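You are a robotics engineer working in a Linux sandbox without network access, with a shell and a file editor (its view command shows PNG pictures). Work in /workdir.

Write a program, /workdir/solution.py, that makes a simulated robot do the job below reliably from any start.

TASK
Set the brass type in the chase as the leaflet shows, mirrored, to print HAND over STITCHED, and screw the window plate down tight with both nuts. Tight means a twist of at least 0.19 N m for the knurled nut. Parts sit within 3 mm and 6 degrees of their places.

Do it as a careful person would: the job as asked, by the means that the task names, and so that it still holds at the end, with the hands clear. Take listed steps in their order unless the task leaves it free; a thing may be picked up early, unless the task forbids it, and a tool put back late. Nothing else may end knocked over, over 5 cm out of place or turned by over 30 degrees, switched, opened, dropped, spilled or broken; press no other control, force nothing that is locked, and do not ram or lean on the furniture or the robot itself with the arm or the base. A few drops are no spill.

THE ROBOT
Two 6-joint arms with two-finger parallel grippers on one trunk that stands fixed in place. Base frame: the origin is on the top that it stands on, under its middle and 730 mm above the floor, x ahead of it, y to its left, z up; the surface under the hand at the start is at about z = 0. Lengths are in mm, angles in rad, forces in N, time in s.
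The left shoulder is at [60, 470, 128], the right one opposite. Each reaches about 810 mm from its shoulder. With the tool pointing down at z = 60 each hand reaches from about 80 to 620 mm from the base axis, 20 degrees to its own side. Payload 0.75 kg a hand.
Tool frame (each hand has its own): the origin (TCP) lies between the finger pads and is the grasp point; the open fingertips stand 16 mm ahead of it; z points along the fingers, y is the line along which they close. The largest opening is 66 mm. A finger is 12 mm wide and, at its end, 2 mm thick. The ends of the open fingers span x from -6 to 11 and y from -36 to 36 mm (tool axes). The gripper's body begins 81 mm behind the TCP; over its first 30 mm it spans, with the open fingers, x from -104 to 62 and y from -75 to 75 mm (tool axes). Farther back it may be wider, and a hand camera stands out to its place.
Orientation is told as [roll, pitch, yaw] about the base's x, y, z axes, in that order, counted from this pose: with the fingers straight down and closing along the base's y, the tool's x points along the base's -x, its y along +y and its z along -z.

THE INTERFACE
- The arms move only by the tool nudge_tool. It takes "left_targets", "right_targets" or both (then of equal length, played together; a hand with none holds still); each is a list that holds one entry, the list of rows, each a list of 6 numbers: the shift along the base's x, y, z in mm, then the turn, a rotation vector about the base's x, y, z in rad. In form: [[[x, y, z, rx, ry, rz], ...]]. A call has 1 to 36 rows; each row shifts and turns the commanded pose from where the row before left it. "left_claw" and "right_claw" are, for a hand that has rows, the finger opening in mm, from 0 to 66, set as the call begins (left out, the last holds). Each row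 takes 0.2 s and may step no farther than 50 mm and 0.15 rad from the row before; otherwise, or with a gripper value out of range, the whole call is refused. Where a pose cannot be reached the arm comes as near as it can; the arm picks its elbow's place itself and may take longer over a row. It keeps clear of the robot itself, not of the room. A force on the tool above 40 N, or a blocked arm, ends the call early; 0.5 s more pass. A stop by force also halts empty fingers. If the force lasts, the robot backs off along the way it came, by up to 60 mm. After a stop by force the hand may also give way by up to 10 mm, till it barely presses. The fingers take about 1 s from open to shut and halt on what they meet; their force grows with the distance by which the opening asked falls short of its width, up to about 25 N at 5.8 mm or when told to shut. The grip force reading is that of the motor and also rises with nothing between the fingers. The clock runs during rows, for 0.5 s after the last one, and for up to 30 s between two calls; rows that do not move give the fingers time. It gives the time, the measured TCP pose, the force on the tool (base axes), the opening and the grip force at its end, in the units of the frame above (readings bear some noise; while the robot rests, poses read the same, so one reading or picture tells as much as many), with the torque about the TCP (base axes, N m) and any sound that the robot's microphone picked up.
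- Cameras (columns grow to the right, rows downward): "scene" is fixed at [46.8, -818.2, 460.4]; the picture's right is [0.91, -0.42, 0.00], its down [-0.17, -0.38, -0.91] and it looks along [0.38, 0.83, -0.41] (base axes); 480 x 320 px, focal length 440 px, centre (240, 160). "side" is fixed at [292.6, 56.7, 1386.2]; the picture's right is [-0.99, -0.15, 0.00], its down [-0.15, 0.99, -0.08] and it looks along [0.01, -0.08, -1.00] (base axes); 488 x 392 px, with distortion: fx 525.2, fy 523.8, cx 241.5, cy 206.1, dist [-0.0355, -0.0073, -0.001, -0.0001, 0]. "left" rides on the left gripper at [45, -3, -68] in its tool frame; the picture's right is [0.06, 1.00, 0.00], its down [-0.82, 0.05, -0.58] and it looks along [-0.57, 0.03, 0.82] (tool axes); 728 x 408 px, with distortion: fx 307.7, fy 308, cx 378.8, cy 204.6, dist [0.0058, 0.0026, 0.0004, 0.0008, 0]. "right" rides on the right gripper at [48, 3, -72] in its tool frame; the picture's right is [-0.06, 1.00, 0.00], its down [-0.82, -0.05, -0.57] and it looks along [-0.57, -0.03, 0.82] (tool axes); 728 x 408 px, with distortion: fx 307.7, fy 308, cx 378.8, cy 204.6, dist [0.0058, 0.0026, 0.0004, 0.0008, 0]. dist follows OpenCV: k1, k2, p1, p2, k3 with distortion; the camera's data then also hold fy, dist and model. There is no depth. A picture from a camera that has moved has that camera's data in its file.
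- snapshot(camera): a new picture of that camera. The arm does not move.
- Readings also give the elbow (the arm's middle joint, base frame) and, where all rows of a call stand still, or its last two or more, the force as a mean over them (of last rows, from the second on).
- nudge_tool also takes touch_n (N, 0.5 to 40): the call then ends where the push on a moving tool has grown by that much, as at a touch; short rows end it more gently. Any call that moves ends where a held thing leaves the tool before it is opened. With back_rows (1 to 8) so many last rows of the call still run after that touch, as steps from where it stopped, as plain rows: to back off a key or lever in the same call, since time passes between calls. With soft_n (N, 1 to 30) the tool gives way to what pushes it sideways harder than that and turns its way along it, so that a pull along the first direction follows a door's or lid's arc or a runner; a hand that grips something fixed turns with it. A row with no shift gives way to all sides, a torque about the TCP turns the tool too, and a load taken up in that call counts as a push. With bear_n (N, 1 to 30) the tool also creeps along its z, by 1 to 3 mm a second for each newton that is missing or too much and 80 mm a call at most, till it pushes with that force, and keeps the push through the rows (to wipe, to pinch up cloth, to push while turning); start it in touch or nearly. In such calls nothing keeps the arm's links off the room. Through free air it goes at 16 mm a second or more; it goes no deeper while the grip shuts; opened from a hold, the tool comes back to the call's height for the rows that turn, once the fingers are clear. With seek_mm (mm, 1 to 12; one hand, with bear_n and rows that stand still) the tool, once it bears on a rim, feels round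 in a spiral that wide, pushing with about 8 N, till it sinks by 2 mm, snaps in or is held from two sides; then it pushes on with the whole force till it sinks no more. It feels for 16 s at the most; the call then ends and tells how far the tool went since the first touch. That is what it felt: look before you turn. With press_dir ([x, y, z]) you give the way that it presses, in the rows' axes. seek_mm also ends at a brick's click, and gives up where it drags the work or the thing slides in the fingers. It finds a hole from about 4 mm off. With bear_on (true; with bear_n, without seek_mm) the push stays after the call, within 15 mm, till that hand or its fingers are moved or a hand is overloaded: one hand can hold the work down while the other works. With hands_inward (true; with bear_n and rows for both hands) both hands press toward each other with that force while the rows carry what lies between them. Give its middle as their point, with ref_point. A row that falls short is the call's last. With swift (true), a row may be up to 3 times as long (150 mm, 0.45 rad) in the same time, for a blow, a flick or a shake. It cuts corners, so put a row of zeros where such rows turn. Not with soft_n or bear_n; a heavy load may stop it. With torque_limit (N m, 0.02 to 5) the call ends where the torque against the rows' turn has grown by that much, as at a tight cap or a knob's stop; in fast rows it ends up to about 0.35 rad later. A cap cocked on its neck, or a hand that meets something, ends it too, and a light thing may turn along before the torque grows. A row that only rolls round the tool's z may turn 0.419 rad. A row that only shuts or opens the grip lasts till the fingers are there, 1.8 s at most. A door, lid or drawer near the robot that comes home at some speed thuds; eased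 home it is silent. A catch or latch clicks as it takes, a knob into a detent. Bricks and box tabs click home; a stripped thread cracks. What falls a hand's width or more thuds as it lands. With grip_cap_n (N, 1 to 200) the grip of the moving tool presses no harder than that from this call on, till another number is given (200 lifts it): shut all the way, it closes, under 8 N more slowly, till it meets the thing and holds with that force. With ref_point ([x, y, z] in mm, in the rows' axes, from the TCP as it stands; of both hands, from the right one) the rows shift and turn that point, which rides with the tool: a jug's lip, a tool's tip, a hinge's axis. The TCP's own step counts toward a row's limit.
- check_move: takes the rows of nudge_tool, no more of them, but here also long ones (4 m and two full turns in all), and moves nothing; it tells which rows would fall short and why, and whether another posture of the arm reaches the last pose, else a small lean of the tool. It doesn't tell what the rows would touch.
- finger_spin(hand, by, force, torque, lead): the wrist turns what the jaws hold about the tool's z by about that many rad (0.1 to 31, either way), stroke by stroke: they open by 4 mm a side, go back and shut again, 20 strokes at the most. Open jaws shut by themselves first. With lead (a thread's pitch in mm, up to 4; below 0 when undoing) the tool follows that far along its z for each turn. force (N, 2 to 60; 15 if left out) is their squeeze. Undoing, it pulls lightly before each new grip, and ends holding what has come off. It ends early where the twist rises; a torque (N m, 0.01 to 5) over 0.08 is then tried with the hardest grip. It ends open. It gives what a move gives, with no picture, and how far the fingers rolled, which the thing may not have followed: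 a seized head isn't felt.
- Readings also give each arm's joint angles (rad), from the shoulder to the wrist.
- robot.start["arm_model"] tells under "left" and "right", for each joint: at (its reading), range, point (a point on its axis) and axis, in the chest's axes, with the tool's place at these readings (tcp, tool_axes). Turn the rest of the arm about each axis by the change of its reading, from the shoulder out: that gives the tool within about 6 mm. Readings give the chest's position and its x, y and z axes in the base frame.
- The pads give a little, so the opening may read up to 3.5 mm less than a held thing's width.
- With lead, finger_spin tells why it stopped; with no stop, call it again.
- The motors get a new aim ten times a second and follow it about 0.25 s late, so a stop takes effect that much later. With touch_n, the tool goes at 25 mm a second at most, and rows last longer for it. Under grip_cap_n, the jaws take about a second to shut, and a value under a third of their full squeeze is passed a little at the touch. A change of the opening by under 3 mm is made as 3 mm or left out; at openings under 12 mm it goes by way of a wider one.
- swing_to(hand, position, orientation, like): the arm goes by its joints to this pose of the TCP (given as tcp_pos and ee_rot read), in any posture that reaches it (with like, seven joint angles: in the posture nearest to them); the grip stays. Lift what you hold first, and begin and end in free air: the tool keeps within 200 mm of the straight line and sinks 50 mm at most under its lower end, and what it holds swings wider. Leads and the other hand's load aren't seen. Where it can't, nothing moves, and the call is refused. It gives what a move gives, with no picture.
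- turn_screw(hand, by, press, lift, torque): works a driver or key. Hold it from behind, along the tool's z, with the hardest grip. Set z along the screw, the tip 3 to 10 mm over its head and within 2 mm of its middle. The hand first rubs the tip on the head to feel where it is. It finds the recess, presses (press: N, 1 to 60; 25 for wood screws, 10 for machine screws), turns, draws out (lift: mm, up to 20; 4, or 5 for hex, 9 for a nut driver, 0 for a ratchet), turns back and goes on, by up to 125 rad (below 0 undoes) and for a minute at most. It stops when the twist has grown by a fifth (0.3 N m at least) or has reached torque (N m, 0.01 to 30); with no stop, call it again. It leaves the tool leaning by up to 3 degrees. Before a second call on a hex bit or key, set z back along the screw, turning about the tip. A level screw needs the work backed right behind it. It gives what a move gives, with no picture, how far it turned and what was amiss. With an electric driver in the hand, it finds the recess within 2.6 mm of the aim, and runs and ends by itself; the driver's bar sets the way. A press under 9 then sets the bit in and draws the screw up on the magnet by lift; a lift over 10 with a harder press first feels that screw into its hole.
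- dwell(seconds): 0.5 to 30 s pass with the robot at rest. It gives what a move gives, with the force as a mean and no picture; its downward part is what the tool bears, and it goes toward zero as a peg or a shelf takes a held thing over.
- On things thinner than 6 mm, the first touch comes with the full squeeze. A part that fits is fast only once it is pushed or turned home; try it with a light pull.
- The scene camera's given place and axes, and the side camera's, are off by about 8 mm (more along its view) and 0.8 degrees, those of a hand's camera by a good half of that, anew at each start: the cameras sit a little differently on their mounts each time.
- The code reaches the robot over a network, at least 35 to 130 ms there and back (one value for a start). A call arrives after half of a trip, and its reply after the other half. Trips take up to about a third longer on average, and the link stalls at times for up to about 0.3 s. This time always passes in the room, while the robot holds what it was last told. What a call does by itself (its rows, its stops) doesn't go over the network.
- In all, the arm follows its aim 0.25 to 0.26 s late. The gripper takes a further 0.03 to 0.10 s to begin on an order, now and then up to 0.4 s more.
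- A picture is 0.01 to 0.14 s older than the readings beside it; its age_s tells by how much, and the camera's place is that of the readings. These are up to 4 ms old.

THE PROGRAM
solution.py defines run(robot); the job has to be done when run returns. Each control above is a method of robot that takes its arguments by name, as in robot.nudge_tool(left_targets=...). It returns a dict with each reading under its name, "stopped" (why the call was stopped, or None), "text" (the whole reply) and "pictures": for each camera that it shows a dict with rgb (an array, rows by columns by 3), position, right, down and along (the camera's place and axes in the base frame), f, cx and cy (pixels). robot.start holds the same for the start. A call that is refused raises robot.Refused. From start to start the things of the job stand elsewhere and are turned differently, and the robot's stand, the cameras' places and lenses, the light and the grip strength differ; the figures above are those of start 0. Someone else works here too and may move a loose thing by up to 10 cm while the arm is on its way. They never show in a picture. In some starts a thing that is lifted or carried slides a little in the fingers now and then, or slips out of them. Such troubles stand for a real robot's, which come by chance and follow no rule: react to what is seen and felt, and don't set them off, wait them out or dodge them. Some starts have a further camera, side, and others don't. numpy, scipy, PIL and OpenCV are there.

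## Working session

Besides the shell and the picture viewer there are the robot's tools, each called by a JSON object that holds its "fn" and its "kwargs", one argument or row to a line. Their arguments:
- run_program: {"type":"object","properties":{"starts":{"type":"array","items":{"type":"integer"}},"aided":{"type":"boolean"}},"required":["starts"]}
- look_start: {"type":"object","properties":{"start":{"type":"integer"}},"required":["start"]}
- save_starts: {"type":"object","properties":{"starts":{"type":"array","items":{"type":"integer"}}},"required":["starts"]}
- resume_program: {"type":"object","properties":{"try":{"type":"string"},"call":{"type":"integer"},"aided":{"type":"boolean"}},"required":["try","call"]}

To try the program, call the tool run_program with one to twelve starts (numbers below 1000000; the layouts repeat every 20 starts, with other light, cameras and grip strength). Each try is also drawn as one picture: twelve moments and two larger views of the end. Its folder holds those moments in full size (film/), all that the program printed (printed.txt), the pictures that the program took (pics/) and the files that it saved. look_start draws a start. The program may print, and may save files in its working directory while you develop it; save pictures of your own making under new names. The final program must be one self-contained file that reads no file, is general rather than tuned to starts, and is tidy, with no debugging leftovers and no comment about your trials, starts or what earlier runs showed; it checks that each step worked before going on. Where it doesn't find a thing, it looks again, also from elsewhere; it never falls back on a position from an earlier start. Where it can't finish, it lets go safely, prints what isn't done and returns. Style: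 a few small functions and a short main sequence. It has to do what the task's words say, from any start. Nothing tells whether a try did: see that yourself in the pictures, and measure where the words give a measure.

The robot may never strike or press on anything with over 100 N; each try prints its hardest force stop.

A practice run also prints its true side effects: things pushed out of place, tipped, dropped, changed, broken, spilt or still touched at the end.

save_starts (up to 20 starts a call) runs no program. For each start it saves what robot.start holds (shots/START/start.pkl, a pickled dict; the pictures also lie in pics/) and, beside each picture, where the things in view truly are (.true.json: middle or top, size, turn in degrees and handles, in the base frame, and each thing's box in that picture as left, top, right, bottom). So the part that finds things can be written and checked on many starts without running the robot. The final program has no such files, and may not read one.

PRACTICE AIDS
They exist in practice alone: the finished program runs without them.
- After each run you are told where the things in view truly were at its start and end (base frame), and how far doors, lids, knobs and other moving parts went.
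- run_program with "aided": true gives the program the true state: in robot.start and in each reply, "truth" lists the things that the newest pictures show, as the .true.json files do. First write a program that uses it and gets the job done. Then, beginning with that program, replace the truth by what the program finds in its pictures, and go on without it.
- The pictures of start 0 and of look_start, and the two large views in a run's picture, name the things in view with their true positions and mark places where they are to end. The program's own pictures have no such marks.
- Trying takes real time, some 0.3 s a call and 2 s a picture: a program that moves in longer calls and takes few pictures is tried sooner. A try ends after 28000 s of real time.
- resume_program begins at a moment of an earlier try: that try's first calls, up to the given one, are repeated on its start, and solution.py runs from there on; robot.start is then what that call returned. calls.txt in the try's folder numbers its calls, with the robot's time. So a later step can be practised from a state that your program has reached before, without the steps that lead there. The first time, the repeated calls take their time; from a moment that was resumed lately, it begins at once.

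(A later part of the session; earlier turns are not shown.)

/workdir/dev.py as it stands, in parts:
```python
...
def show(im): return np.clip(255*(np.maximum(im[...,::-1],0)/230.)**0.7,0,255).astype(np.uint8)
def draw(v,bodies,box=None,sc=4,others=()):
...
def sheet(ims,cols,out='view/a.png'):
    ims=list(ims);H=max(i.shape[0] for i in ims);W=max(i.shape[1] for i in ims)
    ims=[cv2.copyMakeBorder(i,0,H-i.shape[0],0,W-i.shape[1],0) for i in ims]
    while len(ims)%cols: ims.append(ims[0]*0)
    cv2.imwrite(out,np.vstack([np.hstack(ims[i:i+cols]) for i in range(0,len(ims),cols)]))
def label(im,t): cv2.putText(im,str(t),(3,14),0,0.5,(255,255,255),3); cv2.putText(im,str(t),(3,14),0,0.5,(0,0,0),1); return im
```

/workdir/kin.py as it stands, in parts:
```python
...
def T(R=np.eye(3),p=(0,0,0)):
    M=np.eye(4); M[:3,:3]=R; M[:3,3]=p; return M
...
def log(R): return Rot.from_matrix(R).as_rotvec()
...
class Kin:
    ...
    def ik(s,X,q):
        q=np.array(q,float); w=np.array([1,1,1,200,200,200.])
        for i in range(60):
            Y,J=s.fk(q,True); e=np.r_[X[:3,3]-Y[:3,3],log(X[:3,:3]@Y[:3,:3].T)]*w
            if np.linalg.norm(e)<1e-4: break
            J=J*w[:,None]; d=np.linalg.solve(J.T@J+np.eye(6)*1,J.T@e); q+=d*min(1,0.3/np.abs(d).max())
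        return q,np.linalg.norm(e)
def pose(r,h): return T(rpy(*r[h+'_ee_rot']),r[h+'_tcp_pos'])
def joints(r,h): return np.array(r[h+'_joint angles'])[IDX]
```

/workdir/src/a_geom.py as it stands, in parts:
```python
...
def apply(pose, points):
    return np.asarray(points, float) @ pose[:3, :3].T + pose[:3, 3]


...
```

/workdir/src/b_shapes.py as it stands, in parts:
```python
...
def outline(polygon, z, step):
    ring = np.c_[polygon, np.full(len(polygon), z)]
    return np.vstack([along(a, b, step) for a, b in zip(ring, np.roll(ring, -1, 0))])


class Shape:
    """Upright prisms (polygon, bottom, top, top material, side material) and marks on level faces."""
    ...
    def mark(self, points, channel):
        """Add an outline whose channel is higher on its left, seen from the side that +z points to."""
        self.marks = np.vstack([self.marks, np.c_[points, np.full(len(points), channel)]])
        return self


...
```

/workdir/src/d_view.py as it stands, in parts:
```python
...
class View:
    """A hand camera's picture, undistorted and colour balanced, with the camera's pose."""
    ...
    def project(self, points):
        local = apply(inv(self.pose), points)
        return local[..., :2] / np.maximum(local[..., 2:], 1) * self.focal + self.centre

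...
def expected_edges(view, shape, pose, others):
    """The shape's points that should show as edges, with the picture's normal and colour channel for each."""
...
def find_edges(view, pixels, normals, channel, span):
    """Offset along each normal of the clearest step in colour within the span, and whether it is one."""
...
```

View /workdir/view/a.png

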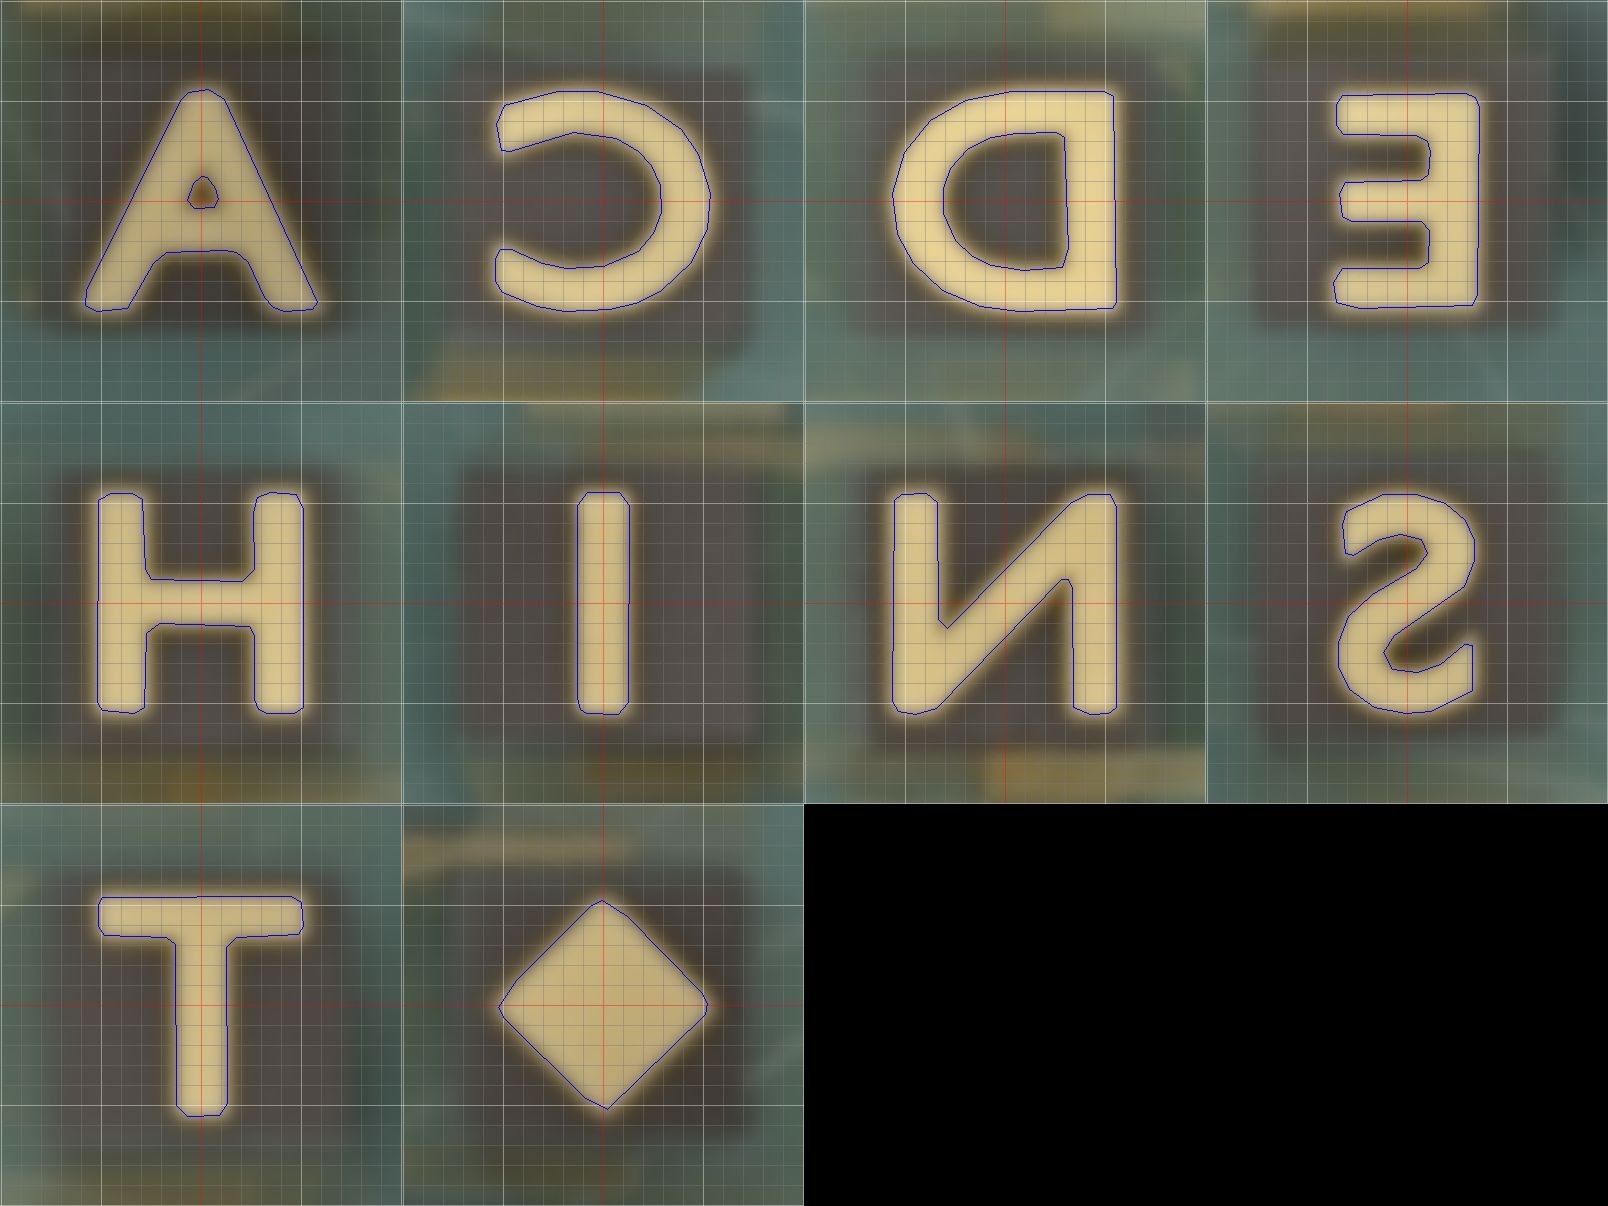

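```bash
cd /workdir && cat > src/c_parts.py <<'EOF'


# ---------------------------------------------------------------- the parts

# Outlines of the mirrored faces in tenths of a millimetre: x y x y ..., holes after a bar.
GLYPHS = {
    "A": "-59 -55 -34 -55 -20 -26 20 -26 34 -55 59 -55 10 55 -9 55|-10 -5 0 18 11 -5",
    "C": "-53 -45 -33 -53 -10 -55 16 -51 37 -39 50 -20 54 0 49 22 37 38 16 51 -10 55 -33 53 -53 45 -53 22 "
         "-32 31 -13 34 7 31 23 19 29 0 23 -19 7 -31 -13 -34 -32 -31 -53 -22",
    "D": "56 -55 56 55 5 55 -20 50 -40 37 -52 19 -56 0 -52 -20 -40 -38 -20 -50 5 -55|"
         "31 -34 5 -34 -16 -28 -27 -16 -31 0 -27 16 -16 28 5 34 31 34",
    "E": "36 -55 36 55 -35 55 -35 34 11 34 11 10 -33 10 -33 -10 11 -10 11 -34 -36 -34 -36 -55",
    "H": "52 -55 52 55 27 55 27 11 -27 11 -27 55 -52 55 -52 -55 -27 -55 -27 -11 27 -11 27 -55",
    "I": "13 -55 13 55 -13 55 -13 -55",
    "N": "56 -55 56 55 35 55 -33 -16 -33 55 -56 55 -56 -55 -35 -55 33 16 33 -55",
    "S": "33 -45 33 -19 17 -31 3 -35 -7 -33 -12 -25 -6 -16 27 6 34 25 29 41 17 51 0 55 -15 53 -31 46 -31 22 "
         "-14 32 -2 34 7 32 10 25 5 17 -26 -3 -34 -25 -29 -43 -16 -52 0 -55 16 -53",
    "T": "13 -55 13 34 51 34 51 55 -51 55 -51 34 -13 34 -13 -55",
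    "*": "0 -55 55 0 0 55 -55 0",
    "_": "",
}
GLYPHS = {name: [np.array(ring.split(), float).reshape(-1, 2) / 10 for ring in text.split("|") if ring]
          for name, text in GLYPHS.items()}
EOF
cat > b3.py <<'EOF'
from dev import *
def blk(n,w,d,fd,fh,h,hb,hg):
    s=Shape([(box(-w/2,w/2,-fd/2,fd/2),0,fh,BRASS,BRASS),(box(-w/2,w/2,-d/2,d/2),fh,hb if n=='_' else h,BRASS if n=='_' else INK,BRASS)],1.2)
    for r in GLYPHS[n]: s.mark(outline(r,h+hg,1.2),LIGHT)
    return s
def mk(rgb,pose,f,c):
    v=View.__new__(View); v.rgb=rgb;v.pose=pose;v.focal=f;v.centre=c;v.light=rgb.mean(2);v.size=np.array([728,408]);v.hidden=np.zeros((408,728),np.uint8); return v
nm=lambda n:'_' if 'blank' in n else '*' if 'loz' in n else n[7].upper()
obs=[[nm(n),mk(rgb,pose,f,c),P,a] for n,rgb,pose,f,c,P,a in pickle.load(open('blk2.pkl','rb'))]
p=np.array([15,14,20,5,22.5,19.,0.1])
for it in range(6):
    H=np.zeros((7,7));b=np.zeros(7);qs=[]
    for o in obs:
        n,v,P,_=o; sh=blk(n,*p); P,q,_=fit(v,sh,P,[8,8,5,.03,.03,.08],spans=(3,2,2)); o[2]=P; qs.append(q)
        l,nr,ch=expected_edges(v,sh,P,[]); px=v.project(apply(P,l)); e,ok=find_edges(v,px,nr,ch,1.5); pts=apply(P,l)
        sl=np.stack([((v.project(pts+0.1*a)-px)*nr).sum(1) for a in (X,Y,Z)],1)*10; J=np.c_[sl,np.cross(pts-P[:3,3],sl)]; sl=sl@P[:3,:3]
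        hh=p[5] if n=='_' else p[4]; gl=(abs(l[:,0])<6.5)&(abs(l[:,1])<6); foot=(abs(l[:,1])>p[1]/2+.01); 
        D=np.c_[sl[:,0]*l[:,0]/p[0]*~gl,sl[:,1]*l[:,1]/p[1]*~foot*~gl,sl[:,1]*np.sign(l[:,1])/2*(abs(l[:,1])>p[2]/2-.01),sl[:,2]*(abs(l[:,2]-p[3])<.01),sl[:,2]*((l[:,2]>hh-.01)|gl)*(n!='_'),sl[:,2]*(l[:,2]>hh-.01)*(n=='_'),sl[:,2]*gl]
        w=ok/(1+(e/.4)**2); A=J.T*w@J+np.diag([0,0,0,1e3,1e3,0]); K=np.eye(len(e))*w-(J*w[:,None])@np.linalg.solve(A,J.T*w)
        H+=D.T@K@D; b+=D.T@K@e
    H[0,0]+=1e6; p=p+np.linalg.solve(H,b); print(p,np.mean(qs))
sheet([label(draw(v,[(blk(n,*p),P)],sc=4,box=tuple(np.r_[v.project(P[:3,3]+Z*10)-32,v.project(P[:3,3]+Z*10)+32].astype(int))),'%d'%a) for n,v,P,a in sorted(obs,key=lambda o:-o[3])[4:76:4]],6)
EOF
python3 b3.py
```

```text
[15.   14.15 20.01  5.05 22.38 19.11  1.54] 0.7482894509320561
[15.   14.2  19.99  5.07 22.31 19.13  1.95] 0.847316387307516
[15.   14.22 19.97  5.07 22.31 19.14  2.09] 0.8573846351465741
[15.   14.23 19.95  5.07 22.32 19.14  2.15] 0.8603842326855914
[15.   14.24 19.93  5.07 22.35 19.14  2.17] 0.859786853538661
[15.   14.24 19.92  5.06 22.36 19.15  2.18] 0.8599656852036466
```

View /workdir/view/a.png

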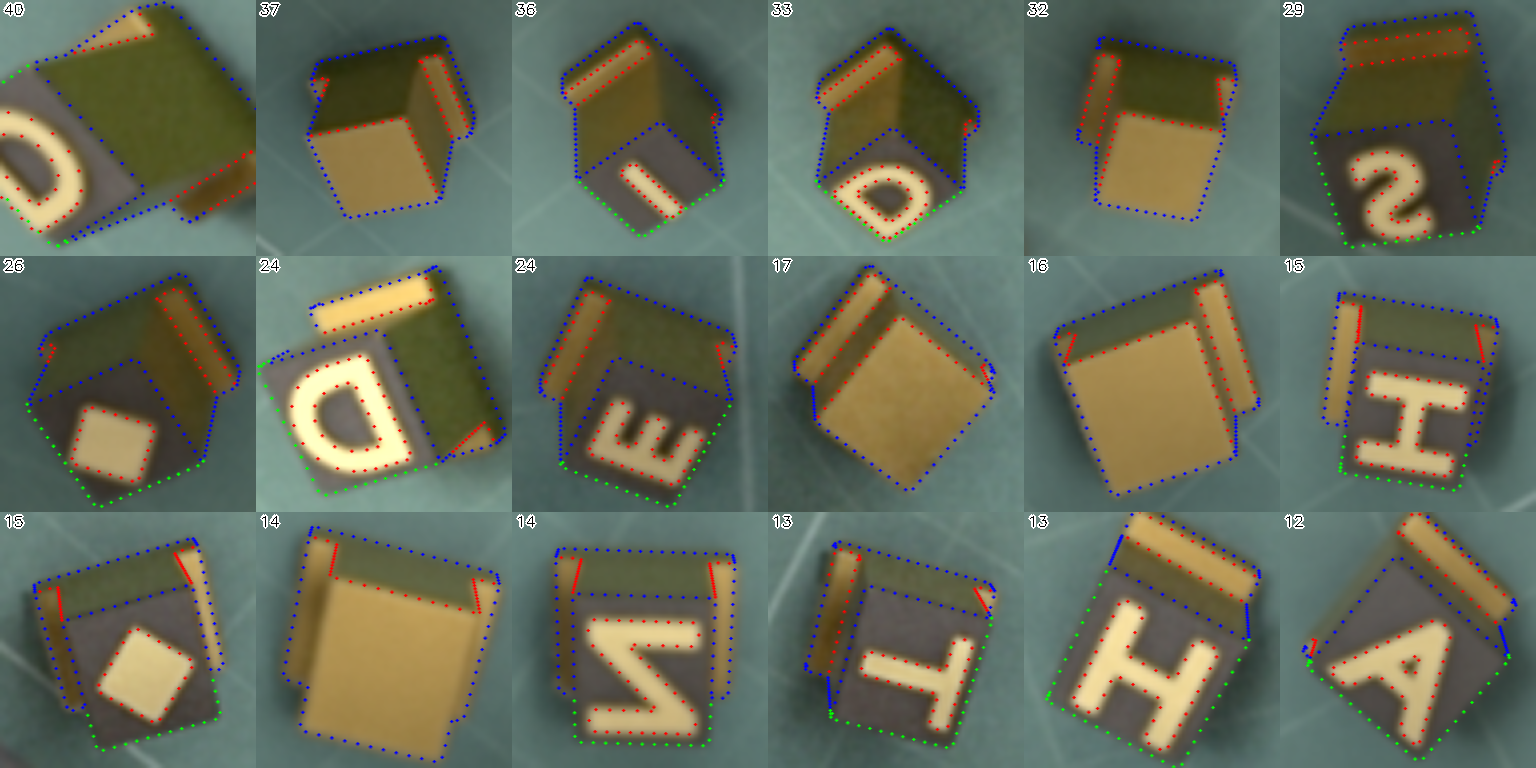

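```bash
cd /workdir && cat > v1.py <<'EOF'
from dev import *
ims=[]
for s in (5,10,13,16):
    L=pickle.load(open(f'runs/006_start{s}/log.pkl','rb'))
    S=[l for l in L if l['kind']=='snap' and l['tag']=='survey']
    for i in ((2,3) if s!=16 else (3,8)):
        ims.append(label(S[i]['o']['pictures'][S[i]['h']]['rgb'][...,::-1].copy(),f'{s} {i}'))
sheet(ims,2)
EOF
python3 v1.py
```

```text
(no output)
```

View /workdir/view/a.png

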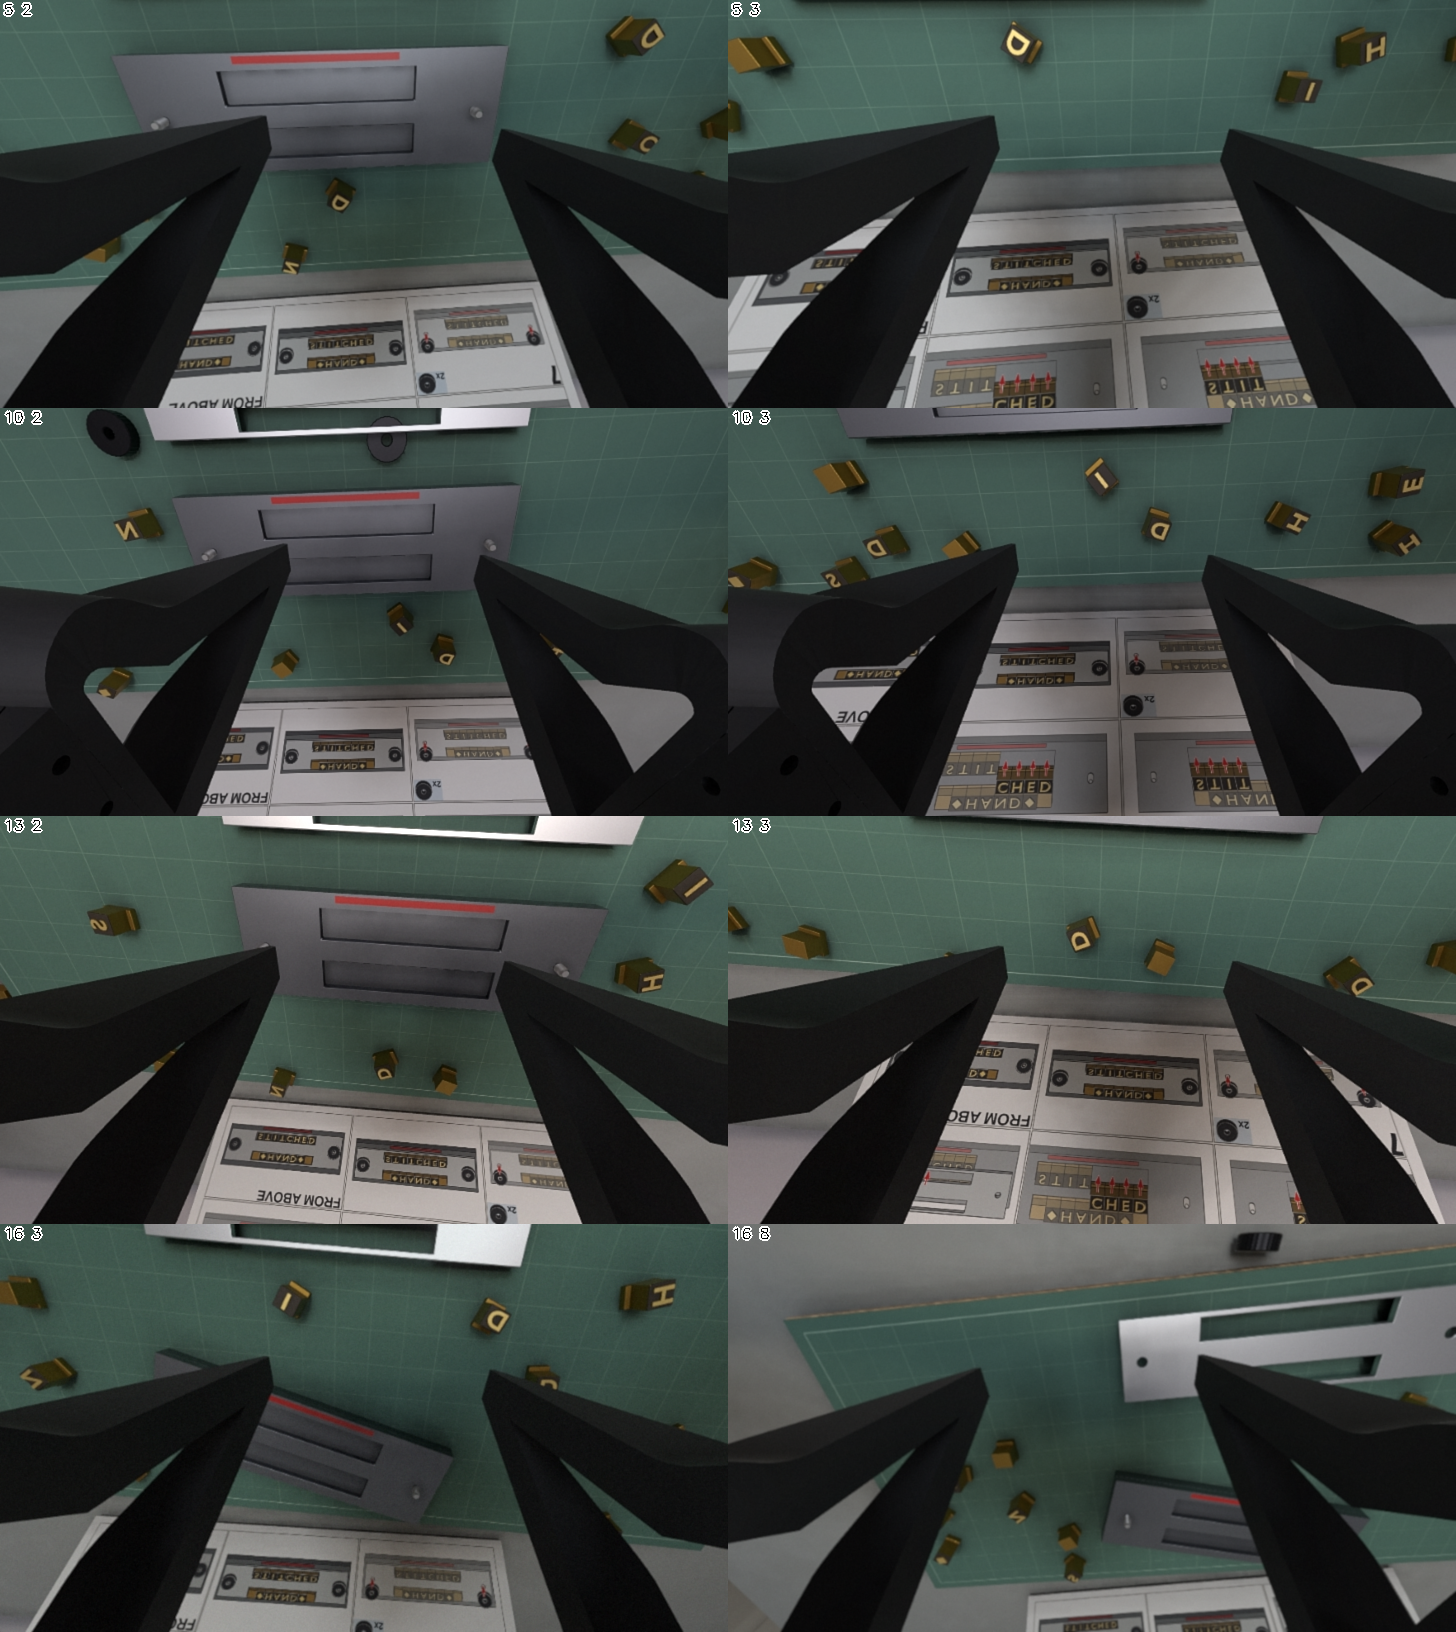

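```bash
cd /workdir && cat > r1.py <<'EOF'
from kin import *
import pickle
np.set_printoptions(precision=1,suppress=True,linewidth=190)
L=pickle.load(open('runs/005_start1/log.pkl','rb')); st=L[0]['o']
K={h:Kin(st,h) for h in('left','right')}; q0=None
for i,l in enumerate(L[:75]):
    if l['kind'] in('snap','start'): continue
    h=l['h']; q=joints(l['o'],h); qc,_=K[h].ik(l['cmd'][h],q); qr,_=K[h].ik(pose(l['o'],h),q)
    if i<4: q0=q
    print(i,h[0],'qc',(qc-q0)*1e3,'q',(q-q0)*1e3,'qr',(qr-q0)*1e3,round(l['o']['time'],1))
print(L[5]['o']['text'])
EOF
python3 r1.py
```

```text
1 r qc [ -0.3 -26.5   3.   -1.5  -3.1   1.8] q [0. 0. 0. 0. 0. 0.] qr [ 2.6 -0.6 -0.6 -0.6  1.   2.5] 1.4
2 l qc [ 3.3 -3.9  1.   1.7 -2.8 -6.4] q [0. 0. 0. 0. 0. 0.] qr [ 0.7 -0.2  0.9 -0.1  0.8  2.2] 3.2
3 l qc [ 3.3 -4.9 -5.   2.7  3.2  1.6] q [0. 0. 0. 0. 0. 0.] qr [ 0.6  0.  -1.  -0.3  1.9  0.9] 4.0
4 l qc [ 7.3 -0.9 -9.  10.7 11.2  9.6] q [5. 2. 0. 5. 7. 4.] qr [5.4 2.5 0.2 6.9 7.9 2.5] 4.8
5 l qc [ 11.3   3.1 -13.   18.7  19.2  17.6] q [10.  7. -2. 14. 17. 16.] qr [10.4  8.4 -1.7 15.3 18.5 15.3] 5.6
6 l qc [ 15.3   7.1 -17.   26.7  27.2  25.6] q [14. 11. -4. 21. 24. 27.] qr [13.9 11.3 -3.4 22.3 26.2 26.8] 6.3
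8 l qc [ 19.3  11.1 -21.   34.7  35.2  33.6] q [17. 18. -9. 30. 31. 28.] qr [17.8 15.9 -7.5 29.4 31.7 27.7] 7.2
9 l qc [ 23.3  15.1 -25.   42.7  43.2  41.6] q [ 21.  20. -12.  39.  38.  39.] qr [21.  17.5 -9.7 38.6 37.4 38.7] 8.0
10 l qc [ 27.3  19.1 -29.   50.7  51.2  49.6] q [ 24.  21. -14.  47.  44.  49.] qr [ 24.8  21.9 -14.6  48.2  44.2  48.2] 8.7
11 l qc [ 31.3  23.1 -33.   58.7  59.2  57.6] q [ 28.  26. -17.  56.  51.  51.] qr [ 28.9  25.5 -16.1  55.2  50.9  51.7] 9.5
13 l qc [ 35.3  27.1 -37.   66.7  67.2  65.6] q [ 33.  33. -26.  65.  61.  63.] qr [ 33.6  33.5 -27.1  63.5  63.2  65. ] 10.4
14 l qc [ 39.3  31.1 -41.   74.7  75.2  73.6] q [ 35.  33. -28.  72.  66.  65.] qr [ 34.9  33.1 -26.5  72.2  66.   65.2] 11.1
15 l qc [ 43.3  35.1 -45.   82.7  83.2  81.6] q [ 40.  39. -31.  79.  80.  79.] qr [ 40.4  40.2 -34.   78.7  82.3  79.4] 11.9
16 l qc [ 47.3  39.1 -49.   90.7  91.2  89.6] q [ 44.  42. -35.  86.  86.  82.] qr [ 44.2  43.2 -34.8  85.1  85.9  82.8] 12.7
18 l qc [ 43.3  35.1 -45.   82.7  83.2  81.6] q [ 44.  44. -37.  82.  87.  82.] qr [ 44.2  43.2 -35.9  81.4  87.7  82.5] 13.5
19 l qc [ 39.3  31.1 -41.   74.7  75.2  73.6] q [ 42.  44. -37.  79.  82.  79.] qr [ 41.4  43.4 -36.2  78.2  82.3  78.5] 14.3
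20 l qc [ 35.3  27.1 -37.   66.7  67.2  65.6] q [ 38.  44. -37.  67.  79.  68.] qr [ 37.9  43.  -35.4  67.   78.   68.2] 15.1
21 l qc [ 31.3  23.1 -33.   58.7  59.2  57.6] q [ 33.  44. -35.  63.  66.  60.] qr [ 32.1  43.3 -34.7  62.4  67.   58. ] 15.9
23 l qc [ 27.3  19.1 -29.   50.7  51.2  49.6] q [ 30.  44. -30.  49.  58.  55.] qr [ 29.1  43.8 -30.8  48.9  59.7  53.7] 16.7
24 l qc [ 23.3  15.1 -25.   42.7  43.2  41.6] q [ 24.  44. -28.  47.  51.  42.] qr [ 25.4  42.6 -27.6  46.7  49.8  42.6] 17.5
25 l qc [ 19.3  11.1 -21.   34.7  35.2  33.6] q [ 19.  44. -23.  39.  38.  39.] qr [ 20.   43.7 -23.1  38.3  40.3  38.2] 18.2
26 l qc [ 15.3   7.1 -17.   26.7  27.2  25.6] q [ 17.  44. -19.  28.  35.  28.] qr [ 16.6  44.1 -21.3  29.4  36.5  29. ] 19.0
28 l qc [ 11.3   3.1 -13.   18.7  19.2  17.6] q [ 12.  42. -17.  21.  26.  16.] qr [ 12.1  43.  -17.8  20.1  26.5  16.7] 19.9
29 l qc [ 7.3 -0.9 -9.  10.7 11.2  9.6] q [  9.  42. -16.  12.  17.  14.] qr [  8.4  42.  -15.4  12.9  19.1  14. ] 20.6
30 l qc [ 3.3 -4.9 -5.   2.7  3.2  1.6] q [  5.  42. -12.   5.  12.   4.] qr [  5.2  41.3 -11.3   3.8  12.4   4.3] 21.4
31 l qc [-0.7 -8.9 -1.  -5.3 -4.8 -6.4] q [ 0. 39. -7.  0.  2. -8.] qr [-0.7 38.5 -6.1  1.4  0.9 -9.3] 22.3
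33 l qc [ -4.7 -12.9   3.  -13.3 -12.8 -14.4] q [-4. 37. -4. -8. -7. -8.] qr [-3.4 35.3 -1.6 -8.7 -7.3 -8.3] 23.1
34 l qc [ -8.7 -16.9   7.  -21.3 -20.8 -22.4] q [ -7.  28.   5. -21. -17. -17.] qr [ -6.8  28.4   5.9 -21.2 -17.4 -18.2] 23.9
35 l qc [-12.7 -20.9  11.  -29.3 -28.8 -30.4] q [-12.  26.   9. -22. -24. -29.] qr [-11.6  24.8   9.2 -23.8 -23.4 -29.5] 24.7
36 l qc [-16.7 -24.9  15.  -37.3 -36.8 -38.4] q [-16.  21.  10. -35. -30. -38.] qr [-14.7  21.7  10.  -35.6 -29.5 -37.2] 25.4
38 l qc [-20.7 -28.9  19.  -45.3 -44.8 -46.4] q [-16.  18.  14. -45. -38. -45.] qr [-16.2  16.4  14.3 -45.6 -39.8 -44.5] 26.3
39 l qc [-24.7 -32.9  23.  -53.3 -52.8 -54.4] q [-24.  14.  19. -47. -49. -52.] qr [-24.1  13.2  19.3 -47.2 -48.7 -51.8] 27.1
40 l qc [-28.7 -36.9  27.  -61.3 -60.8 -62.4] q [-24.  13.  21. -59. -52. -59.] qr [-25.4  13.2  19.6 -58.6 -50.9 -59.7] 27.8
41 l qc [-32.7 -40.9  31.  -69.3 -68.8 -70.4] q [-30.   6.  30. -70. -65. -68.] qr [-29.8   5.8  28.  -68.8 -62.8 -68.5] 28.6
43 l qc [-36.7 -44.9  35.  -77.3 -76.8 -78.4] q [-37.   0.  35. -71. -73. -82.] qr [-35.9  -0.9  35.1 -71.1 -72.8 -80.5] 29.6
44 l qc [-40.7 -48.9  39.  -85.3 -84.8 -86.4] q [-38.  -3.  37. -84. -82. -82.] qr [-38.7  -2.7  36.6 -82.3 -81.6 -81.5] 30.3
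45 l qc [-44.7 -52.9  43.  -93.3 -92.8 -94.4] q [-42.  -8.  44. -92. -94. -90.] qr [-41.2  -9.8  45.9 -91.4 -96.  -90.9] 31.1
46 l qc [ -48.7  -56.9   47.  -101.3 -100.8 -102.4] q [ -47.  -10.   45.  -94.  -96. -103.] qr [ -47.6  -10.3   46.5  -93.7  -96.7 -102.8] 31.9
48 l qc [-44.7 -52.9  43.  -93.3 -92.8 -94.4] q [-47. -10.  45. -92. -96. -96.] qr [-47.5 -11.3  47.3 -92.9 -97.6 -95.8] 32.7
49 l qc [-40.7 -48.9  39.  -85.3 -84.8 -86.4] q [-44. -10.  45. -85. -87. -87.] qr [-44.3 -11.2  46.6 -85.1 -88.1 -88. ] 33.5
50 l qc [-36.7 -44.9  35.  -77.3 -76.8 -78.4] q [-38. -10.  45. -78. -82. -82.] qr [-39.2 -11.3  45.5 -76.9 -80.6 -82.1] 34.3
51 l qc [-32.7 -40.9  31.  -69.3 -68.8 -70.4] q [-35. -12.  40. -71. -70. -73.] qr [-35.4 -10.6  39.7 -70.6 -68.2 -73.5] 35.1
53 l qc [-28.7 -36.9  27.  -61.3 -60.8 -62.4] q [-31. -12.  40. -63. -68. -71.] qr [-31.9 -11.9  40.3 -63.5 -68.5 -71.4] 35.9
54 l qc [-24.7 -32.9  23.  -53.3 -52.8 -54.4] q [-26. -12.  33. -59. -58. -59.] qr [-26.2 -12.1  33.8 -57.2 -58.  -58.6] 36.7
55 l qc [-20.7 -28.9  19.  -45.3 -44.8 -46.4] q [-24. -12.  33. -45. -52. -52.] qr [-24.9 -12.6  33.6 -45.3 -52.8 -52.9] 37.5
56 l qc [-16.7 -24.9  15.  -37.3 -36.8 -38.4] q [-19. -12.  23. -43. -38. -38.] qr [-18.6 -12.4  24.2 -42.8 -37.9 -38.7] 38.4
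58 l qc [-12.7 -20.9  11.  -29.3 -28.8 -30.4] q [-17. -12.  23. -33. -37. -31.] qr [-17.5 -11.4  22.7 -31.5 -36.  -31.9] 39.3
59 l qc [ -8.7 -16.9   7.  -21.3 -20.8 -22.4] q [-14. -10.  23. -24. -26. -29.] qr [-12.5 -11.5  22.1 -24.1 -26.  -28.6] 40.1
60 l qc [ -4.7 -12.9   3.  -13.3 -12.8 -14.4] q [-11.  -8.  19. -15. -17. -21.] qr [-11.1  -9.3  19.7 -14.1 -18.6 -22.2] 40.8
61 l qc [-0.7 -8.9 -1.  -5.3 -4.8 -6.4] q [ -5.  -3.  10.  -7.  -7. -10.] qr [ -5.9  -3.4  10.3  -6.4  -5.9 -10.4] 41.6
63 l qc [-0.7 -8.9 -1.  -5.3 -4.8 -6.4] q [ -5.  -1.   7.  -7.  -5. -10.] qr [-5.  -2.   6.9 -6.4 -4.  -9.6] 45.2
64 l qc [ -46.6  -95.5  240.    -5.4 -159.1  -52.1] q [ -45.  -52.  236.   -7. -152.  -48.] qr [ -44.5  -52.9  236.3   -5.8 -153.1  -49.7] 46.2
66 l qc [  19.8   94.8   -1.6   -5.3 -107.8   14.2] q [  14.   95.   19.   -7. -112.    9.] qr [  13.    93.5   19.5   -6.2 -112.     7.5] 47.3
68 l qc [ 161.3  133.4  -71.9 -303.4 -171.9  245.8] q [ 157.  140.  -61. -291. -166.  241.] qr [ 157.8  139.6  -60.7 -291.7 -163.8  240.8] 48.5
70 l qc [ 84.3 -35.9  76.4  -4.6 -55.1 863.9] q [ 87.  14.  66.  -8. -52. 856.] qr [ 86.9  14.2  65.9  -8.8 -51.  854.6] 50.4
72 l qc [ 120.9   12.7   -2.    -4.2  -25.7 1685.9] q [ 119.   13.   19.   -3.  -33. 1678.] qr [ 118.2   11.9   19.1   -2.6  -32.3 1677.8] 52.2
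74 l qc [ -50.7  202.6 -271.7  329.2  276.1 1509.3] q [ -47.  201. -250.  318.  267. 1514.] qr [ -46.4  200.2 -248.5  317.7  265.9 1513.9] 53.5
time: 5.6
left_tcp_pos: [289.6, 59.4, 112.2]
left_ee_rot: [-0.037, 0.025, -1.557]
left_wrist_force: [-2.4, 5.6, -2.4]
left_moment: [-0.07, -0.09, -0.01]
left_opening: 66.0
left_finger_force: 0.1
left_joint angles: [1.052, 0.45, 0.0, 1.321, 0.019, 1.408, -0.508]
left_elbow: [151.0, 310.0, 372.0]
right_tcp_pos: [300.8, -349.2, 193.2]
right_ee_rot: [-0.011, 0.024, 0.002]
right_wrist_force: [2.2, 0.8, 0.6]
right_moment: [-0.12, 0.08, -0.04]
right_opening: 66.0
right_finger_force: 0.0
right_joint angles: [0.463, -0.269, 0.0, 1.974, 0.003, 1.464, 0.461]
right_elbow: [40.0, -480.0, 432.9]
left joints allow a turn about the tool's z of: [2.443, -3.491]
chest position: [0.0, -0.1, 127.9]
chest axes: [[1.0, 0.0, 0.0], [0.0, 1.0, 0.0], [0.0, 0.0, 1.0]]
```

```bash
cd /workdir
cat > v1.py <<'EOF'
from dev import *
ims=[]
for s,h in ((5,'left'),(10,'right')):
    L=pickle.load(open(f'runs/006_start{s}/log.pkl','rb'))
    S=[l for l in L if l['kind']=='snap' and l['tag'].startswith('op') and l['h']==h]
    for l in S: p=l['o']['pictures'][h]; ims.append(label(show(View(p).rgb),f"{s} {l['tag']} {p['f']}"))
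sheet([ims[i] for i in (0,3,1,4,2,5)],2)
print({k:v for k,v in p.items() if k!='rgb'})
for s in range(20):
    st=pickle.load(open(f'shots/{s}/start.pkl','rb')); print(s,[(st['pictures'][h]['f'],st['pictures'][h]['rgb'].shape[:2]) for h in HANDS],list(st['pictures']),np.array(st['left_tcp_pos']),np.array(st['right_tcp_pos']))
EOF
python3 v1.py; cat shots/0/pics/*side.true.json | head -c 1500
```

```text
{'position': array([ 110.3, -198.7,  214. ]), 'right': array([ 0.05,  1.  , -0.05]), 'down': array([ 1.  , -0.05,  0.02]), 'along': array([ 0.01, -0.05, -1.  ]), 'f': 307.7, 'cx': 378.8, 'cy': 204.6, 'fy': 308.0, 'dist': array([0.01, 0.  , 0.  , 0.  , 0.  ]), 'model': 'radial', 'age_s': 0.046}
0 [(307.7, (408, 728)), (307.7, (408, 728))] ['scene', 'right', 'left', 'side'] [289.6  18.4 226.8] [ 303.6 -287.9  324.4]
1 [(307.7, (408, 728)), (307.7, (408, 728))] ['scene', 'right', 'left', 'side'] [341.7  94.7 228. ] [ 311.4 -169.1  228.9]
2 [(307.7, (408, 728)), (307.7, (408, 728))] ['scene', 'right', 'left', 'side'] [334.6 117.  269.4] [ 330.3 -127.3  228.2]
3 [(307.7, (408, 728)), (307.7, (408, 728))] ['scene', 'right', 'left', 'side'] [344.6  84.3 227.7] [ 288.6 -205.2  302.5]
4 [(307.7, (408, 728)), (307.7, (408, 728))] ['scene', 'right', 'left', 'side'] [345.7  78.7 227.4] [ 309.8 -172.3  276.5]
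5 [(307.7, (408, 728)), (307.7, (408, 728))] ['scene', 'right', 'left', 'side'] [330.9 127.5 271.5] [ 336.2 -111.4  260.8]
6 [(307.7, (408, 728)), (307.7, (408, 728))] ['scene', 'right', 'left', 'side'] [345.1  81.1 227.4] [ 309.2 -172.8  271.1]
7 [(307.7, (408, 728)), (307.7, (408, 728))] ['scene', 'right', 'left', 'side'] [308.2 175.4 291.3] [341.  -95.  227.2]
8 [(307.7, (408, 728)), (307.7, (408, 728))] ['scene', 'right', 'left', 'side'] [344.5  83.8 227.8] [ 438.9 -354.7  227.9]
9 [(307.7, (408, 728)), (307.7, (408, 728))] ['scene', 'right', 'left', 'side'] [347.6  68.9 227.4] [ 366.5 -201.6  228.8]
10 [(307.7, (408, 728)), (307.7, (408, 728))] ['scene', 'right', 'left', 'side'] [289.7  17.9 226.7] [ 387.1 -280.5  228.9]
11 [(307.7, (408, 728)), (307.7, (408, 728))] ['scene', 'right', 'left', 'side'] [289.4  19.9 227. ] [ 398.6 -331.4  265.5]
12 [(307.7, (408, 728)), (307.7, (408, 728))] ['scene', 'right', 'left', 'side'] [321.1 149.8 264. ] [ 334.8 -114.3  228.9]
13 [(307.7, (408, 728)), (307.7, (408, 728))] ['scene', 'right', 'left', 'side'] [333.  121.4 261.8] [ 319.  -154.9  280.2]
14 [(307.7, (408, 728)), (307.7, (408, 728))] ['scene', 'right', 'left', 'side'] [325.3 140.9 281.2] [ 308.9 -171.8  284.7]
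15 [(307.7, (408, 728)), (307.7, (408, 728))] ['scene', 'right', 'left', 'side'] [283.9  60.7 275.6] [ 318.4 -155.4  260.7]
16 [(307.7, (408, 728)), (307.7, (408, 728))] ['scene', 'right', 'left', 'side'] [328.3 133.3 229. ] [ 316.  -160.4  267.9]
17 [(307.7, (408, 728)), (307.7, (408, 728))] ['scene', 'right', 'left', 'side'] [344.7  80.2 227.9] [ 301.8 -185.5  255.5]
18 [(307.7, (408, 728)), (307.7, (408, 728))] ['scene', 'right', 'left', 'side'] [330.2 128.  228.4] [ 328.5 -132.2  227.9]
19 [(307.7, (408, 728)), (307.7, (408, 728))] ['scene', 'right', 'left', 'side'] [283.8  61.1 269.5] [ 358.8 -214.9  229.2]
{"time_s": 0.0, "things": [{"name": "type chase", "centre": [337.0, -60.0, 29.0], "size": [235.0, 76.0, 28.0], "yaw": -91.0, "tilt": 0, "foot_top_z": [15.0, 43.0], "box": [209, 155, 253, 247]}, {"name": "letter a block", "centre": [290.0, 284.0, 27.0], "size": [15.0, 20.0, 23.0], "yaw": 79.0, "tilt": 0, "foot_top_z": [15.0, 38.0], "box": [223, 331, 233, 341]}, {"name": "letter c block", "centre": [426.0, 287.0, 27.0], "size": [15.0, 20.0, 23.0], "yaw": 152.0, "tilt": 0, "foot_top_z": [15.0, 38.0], "box": [171, 324, 180, 334]}, {"name": "letter d block", "centre": [344.0, 149.0, 27.0], "size": [15.0, 20.0, 23.0], "yaw": 27.0, "tilt": 0, "foot_top_z": [15.0, 38.0], "box": [212, 276, 220, 285]}, {"name": "letter d block", "centre": [458.0, -35.0, 27.0], "size": [15.0, 20.0, 23.0], "yaw": 97.0, "tilt": 0, "foot_top_z": [15.0, 38.0], "box": [180, 201, 188, 208]}, {"name": "letter e block", "centre": [338.0, 267.0, 27.0], "size": [15.0, 20.0, 23.0], "yaw": 74.0, "tilt": 0, "foot_top_z": [15.0, 38.0], "box": [206, 322, 216, 331]}, {"name": "letter h block", "centre": [454.0, 221.0, 27.0], "size": [15.0, 20.0, 23.0], "yaw": 38.0, "tilt": 0, "foot_top_z": [15.0, 38.0], "box":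 [165, 297, 174, 306]}, {"name": "letter h block", "centre": [459.0, 134.0, 27.0], "size": [15.0, 20.0, 23.0], "yaw": -179.0, "tilt": 0, "foot_top_z": [15.0, 38.0], "box": [169, 264, 177, 272]}, {"name": "letter i block", "centre": [400.0, 153.0, 27.0], "size": [15.0, 20.0, 23.0], "yaw": 56.0, "tilt": 0, "foot_top
```

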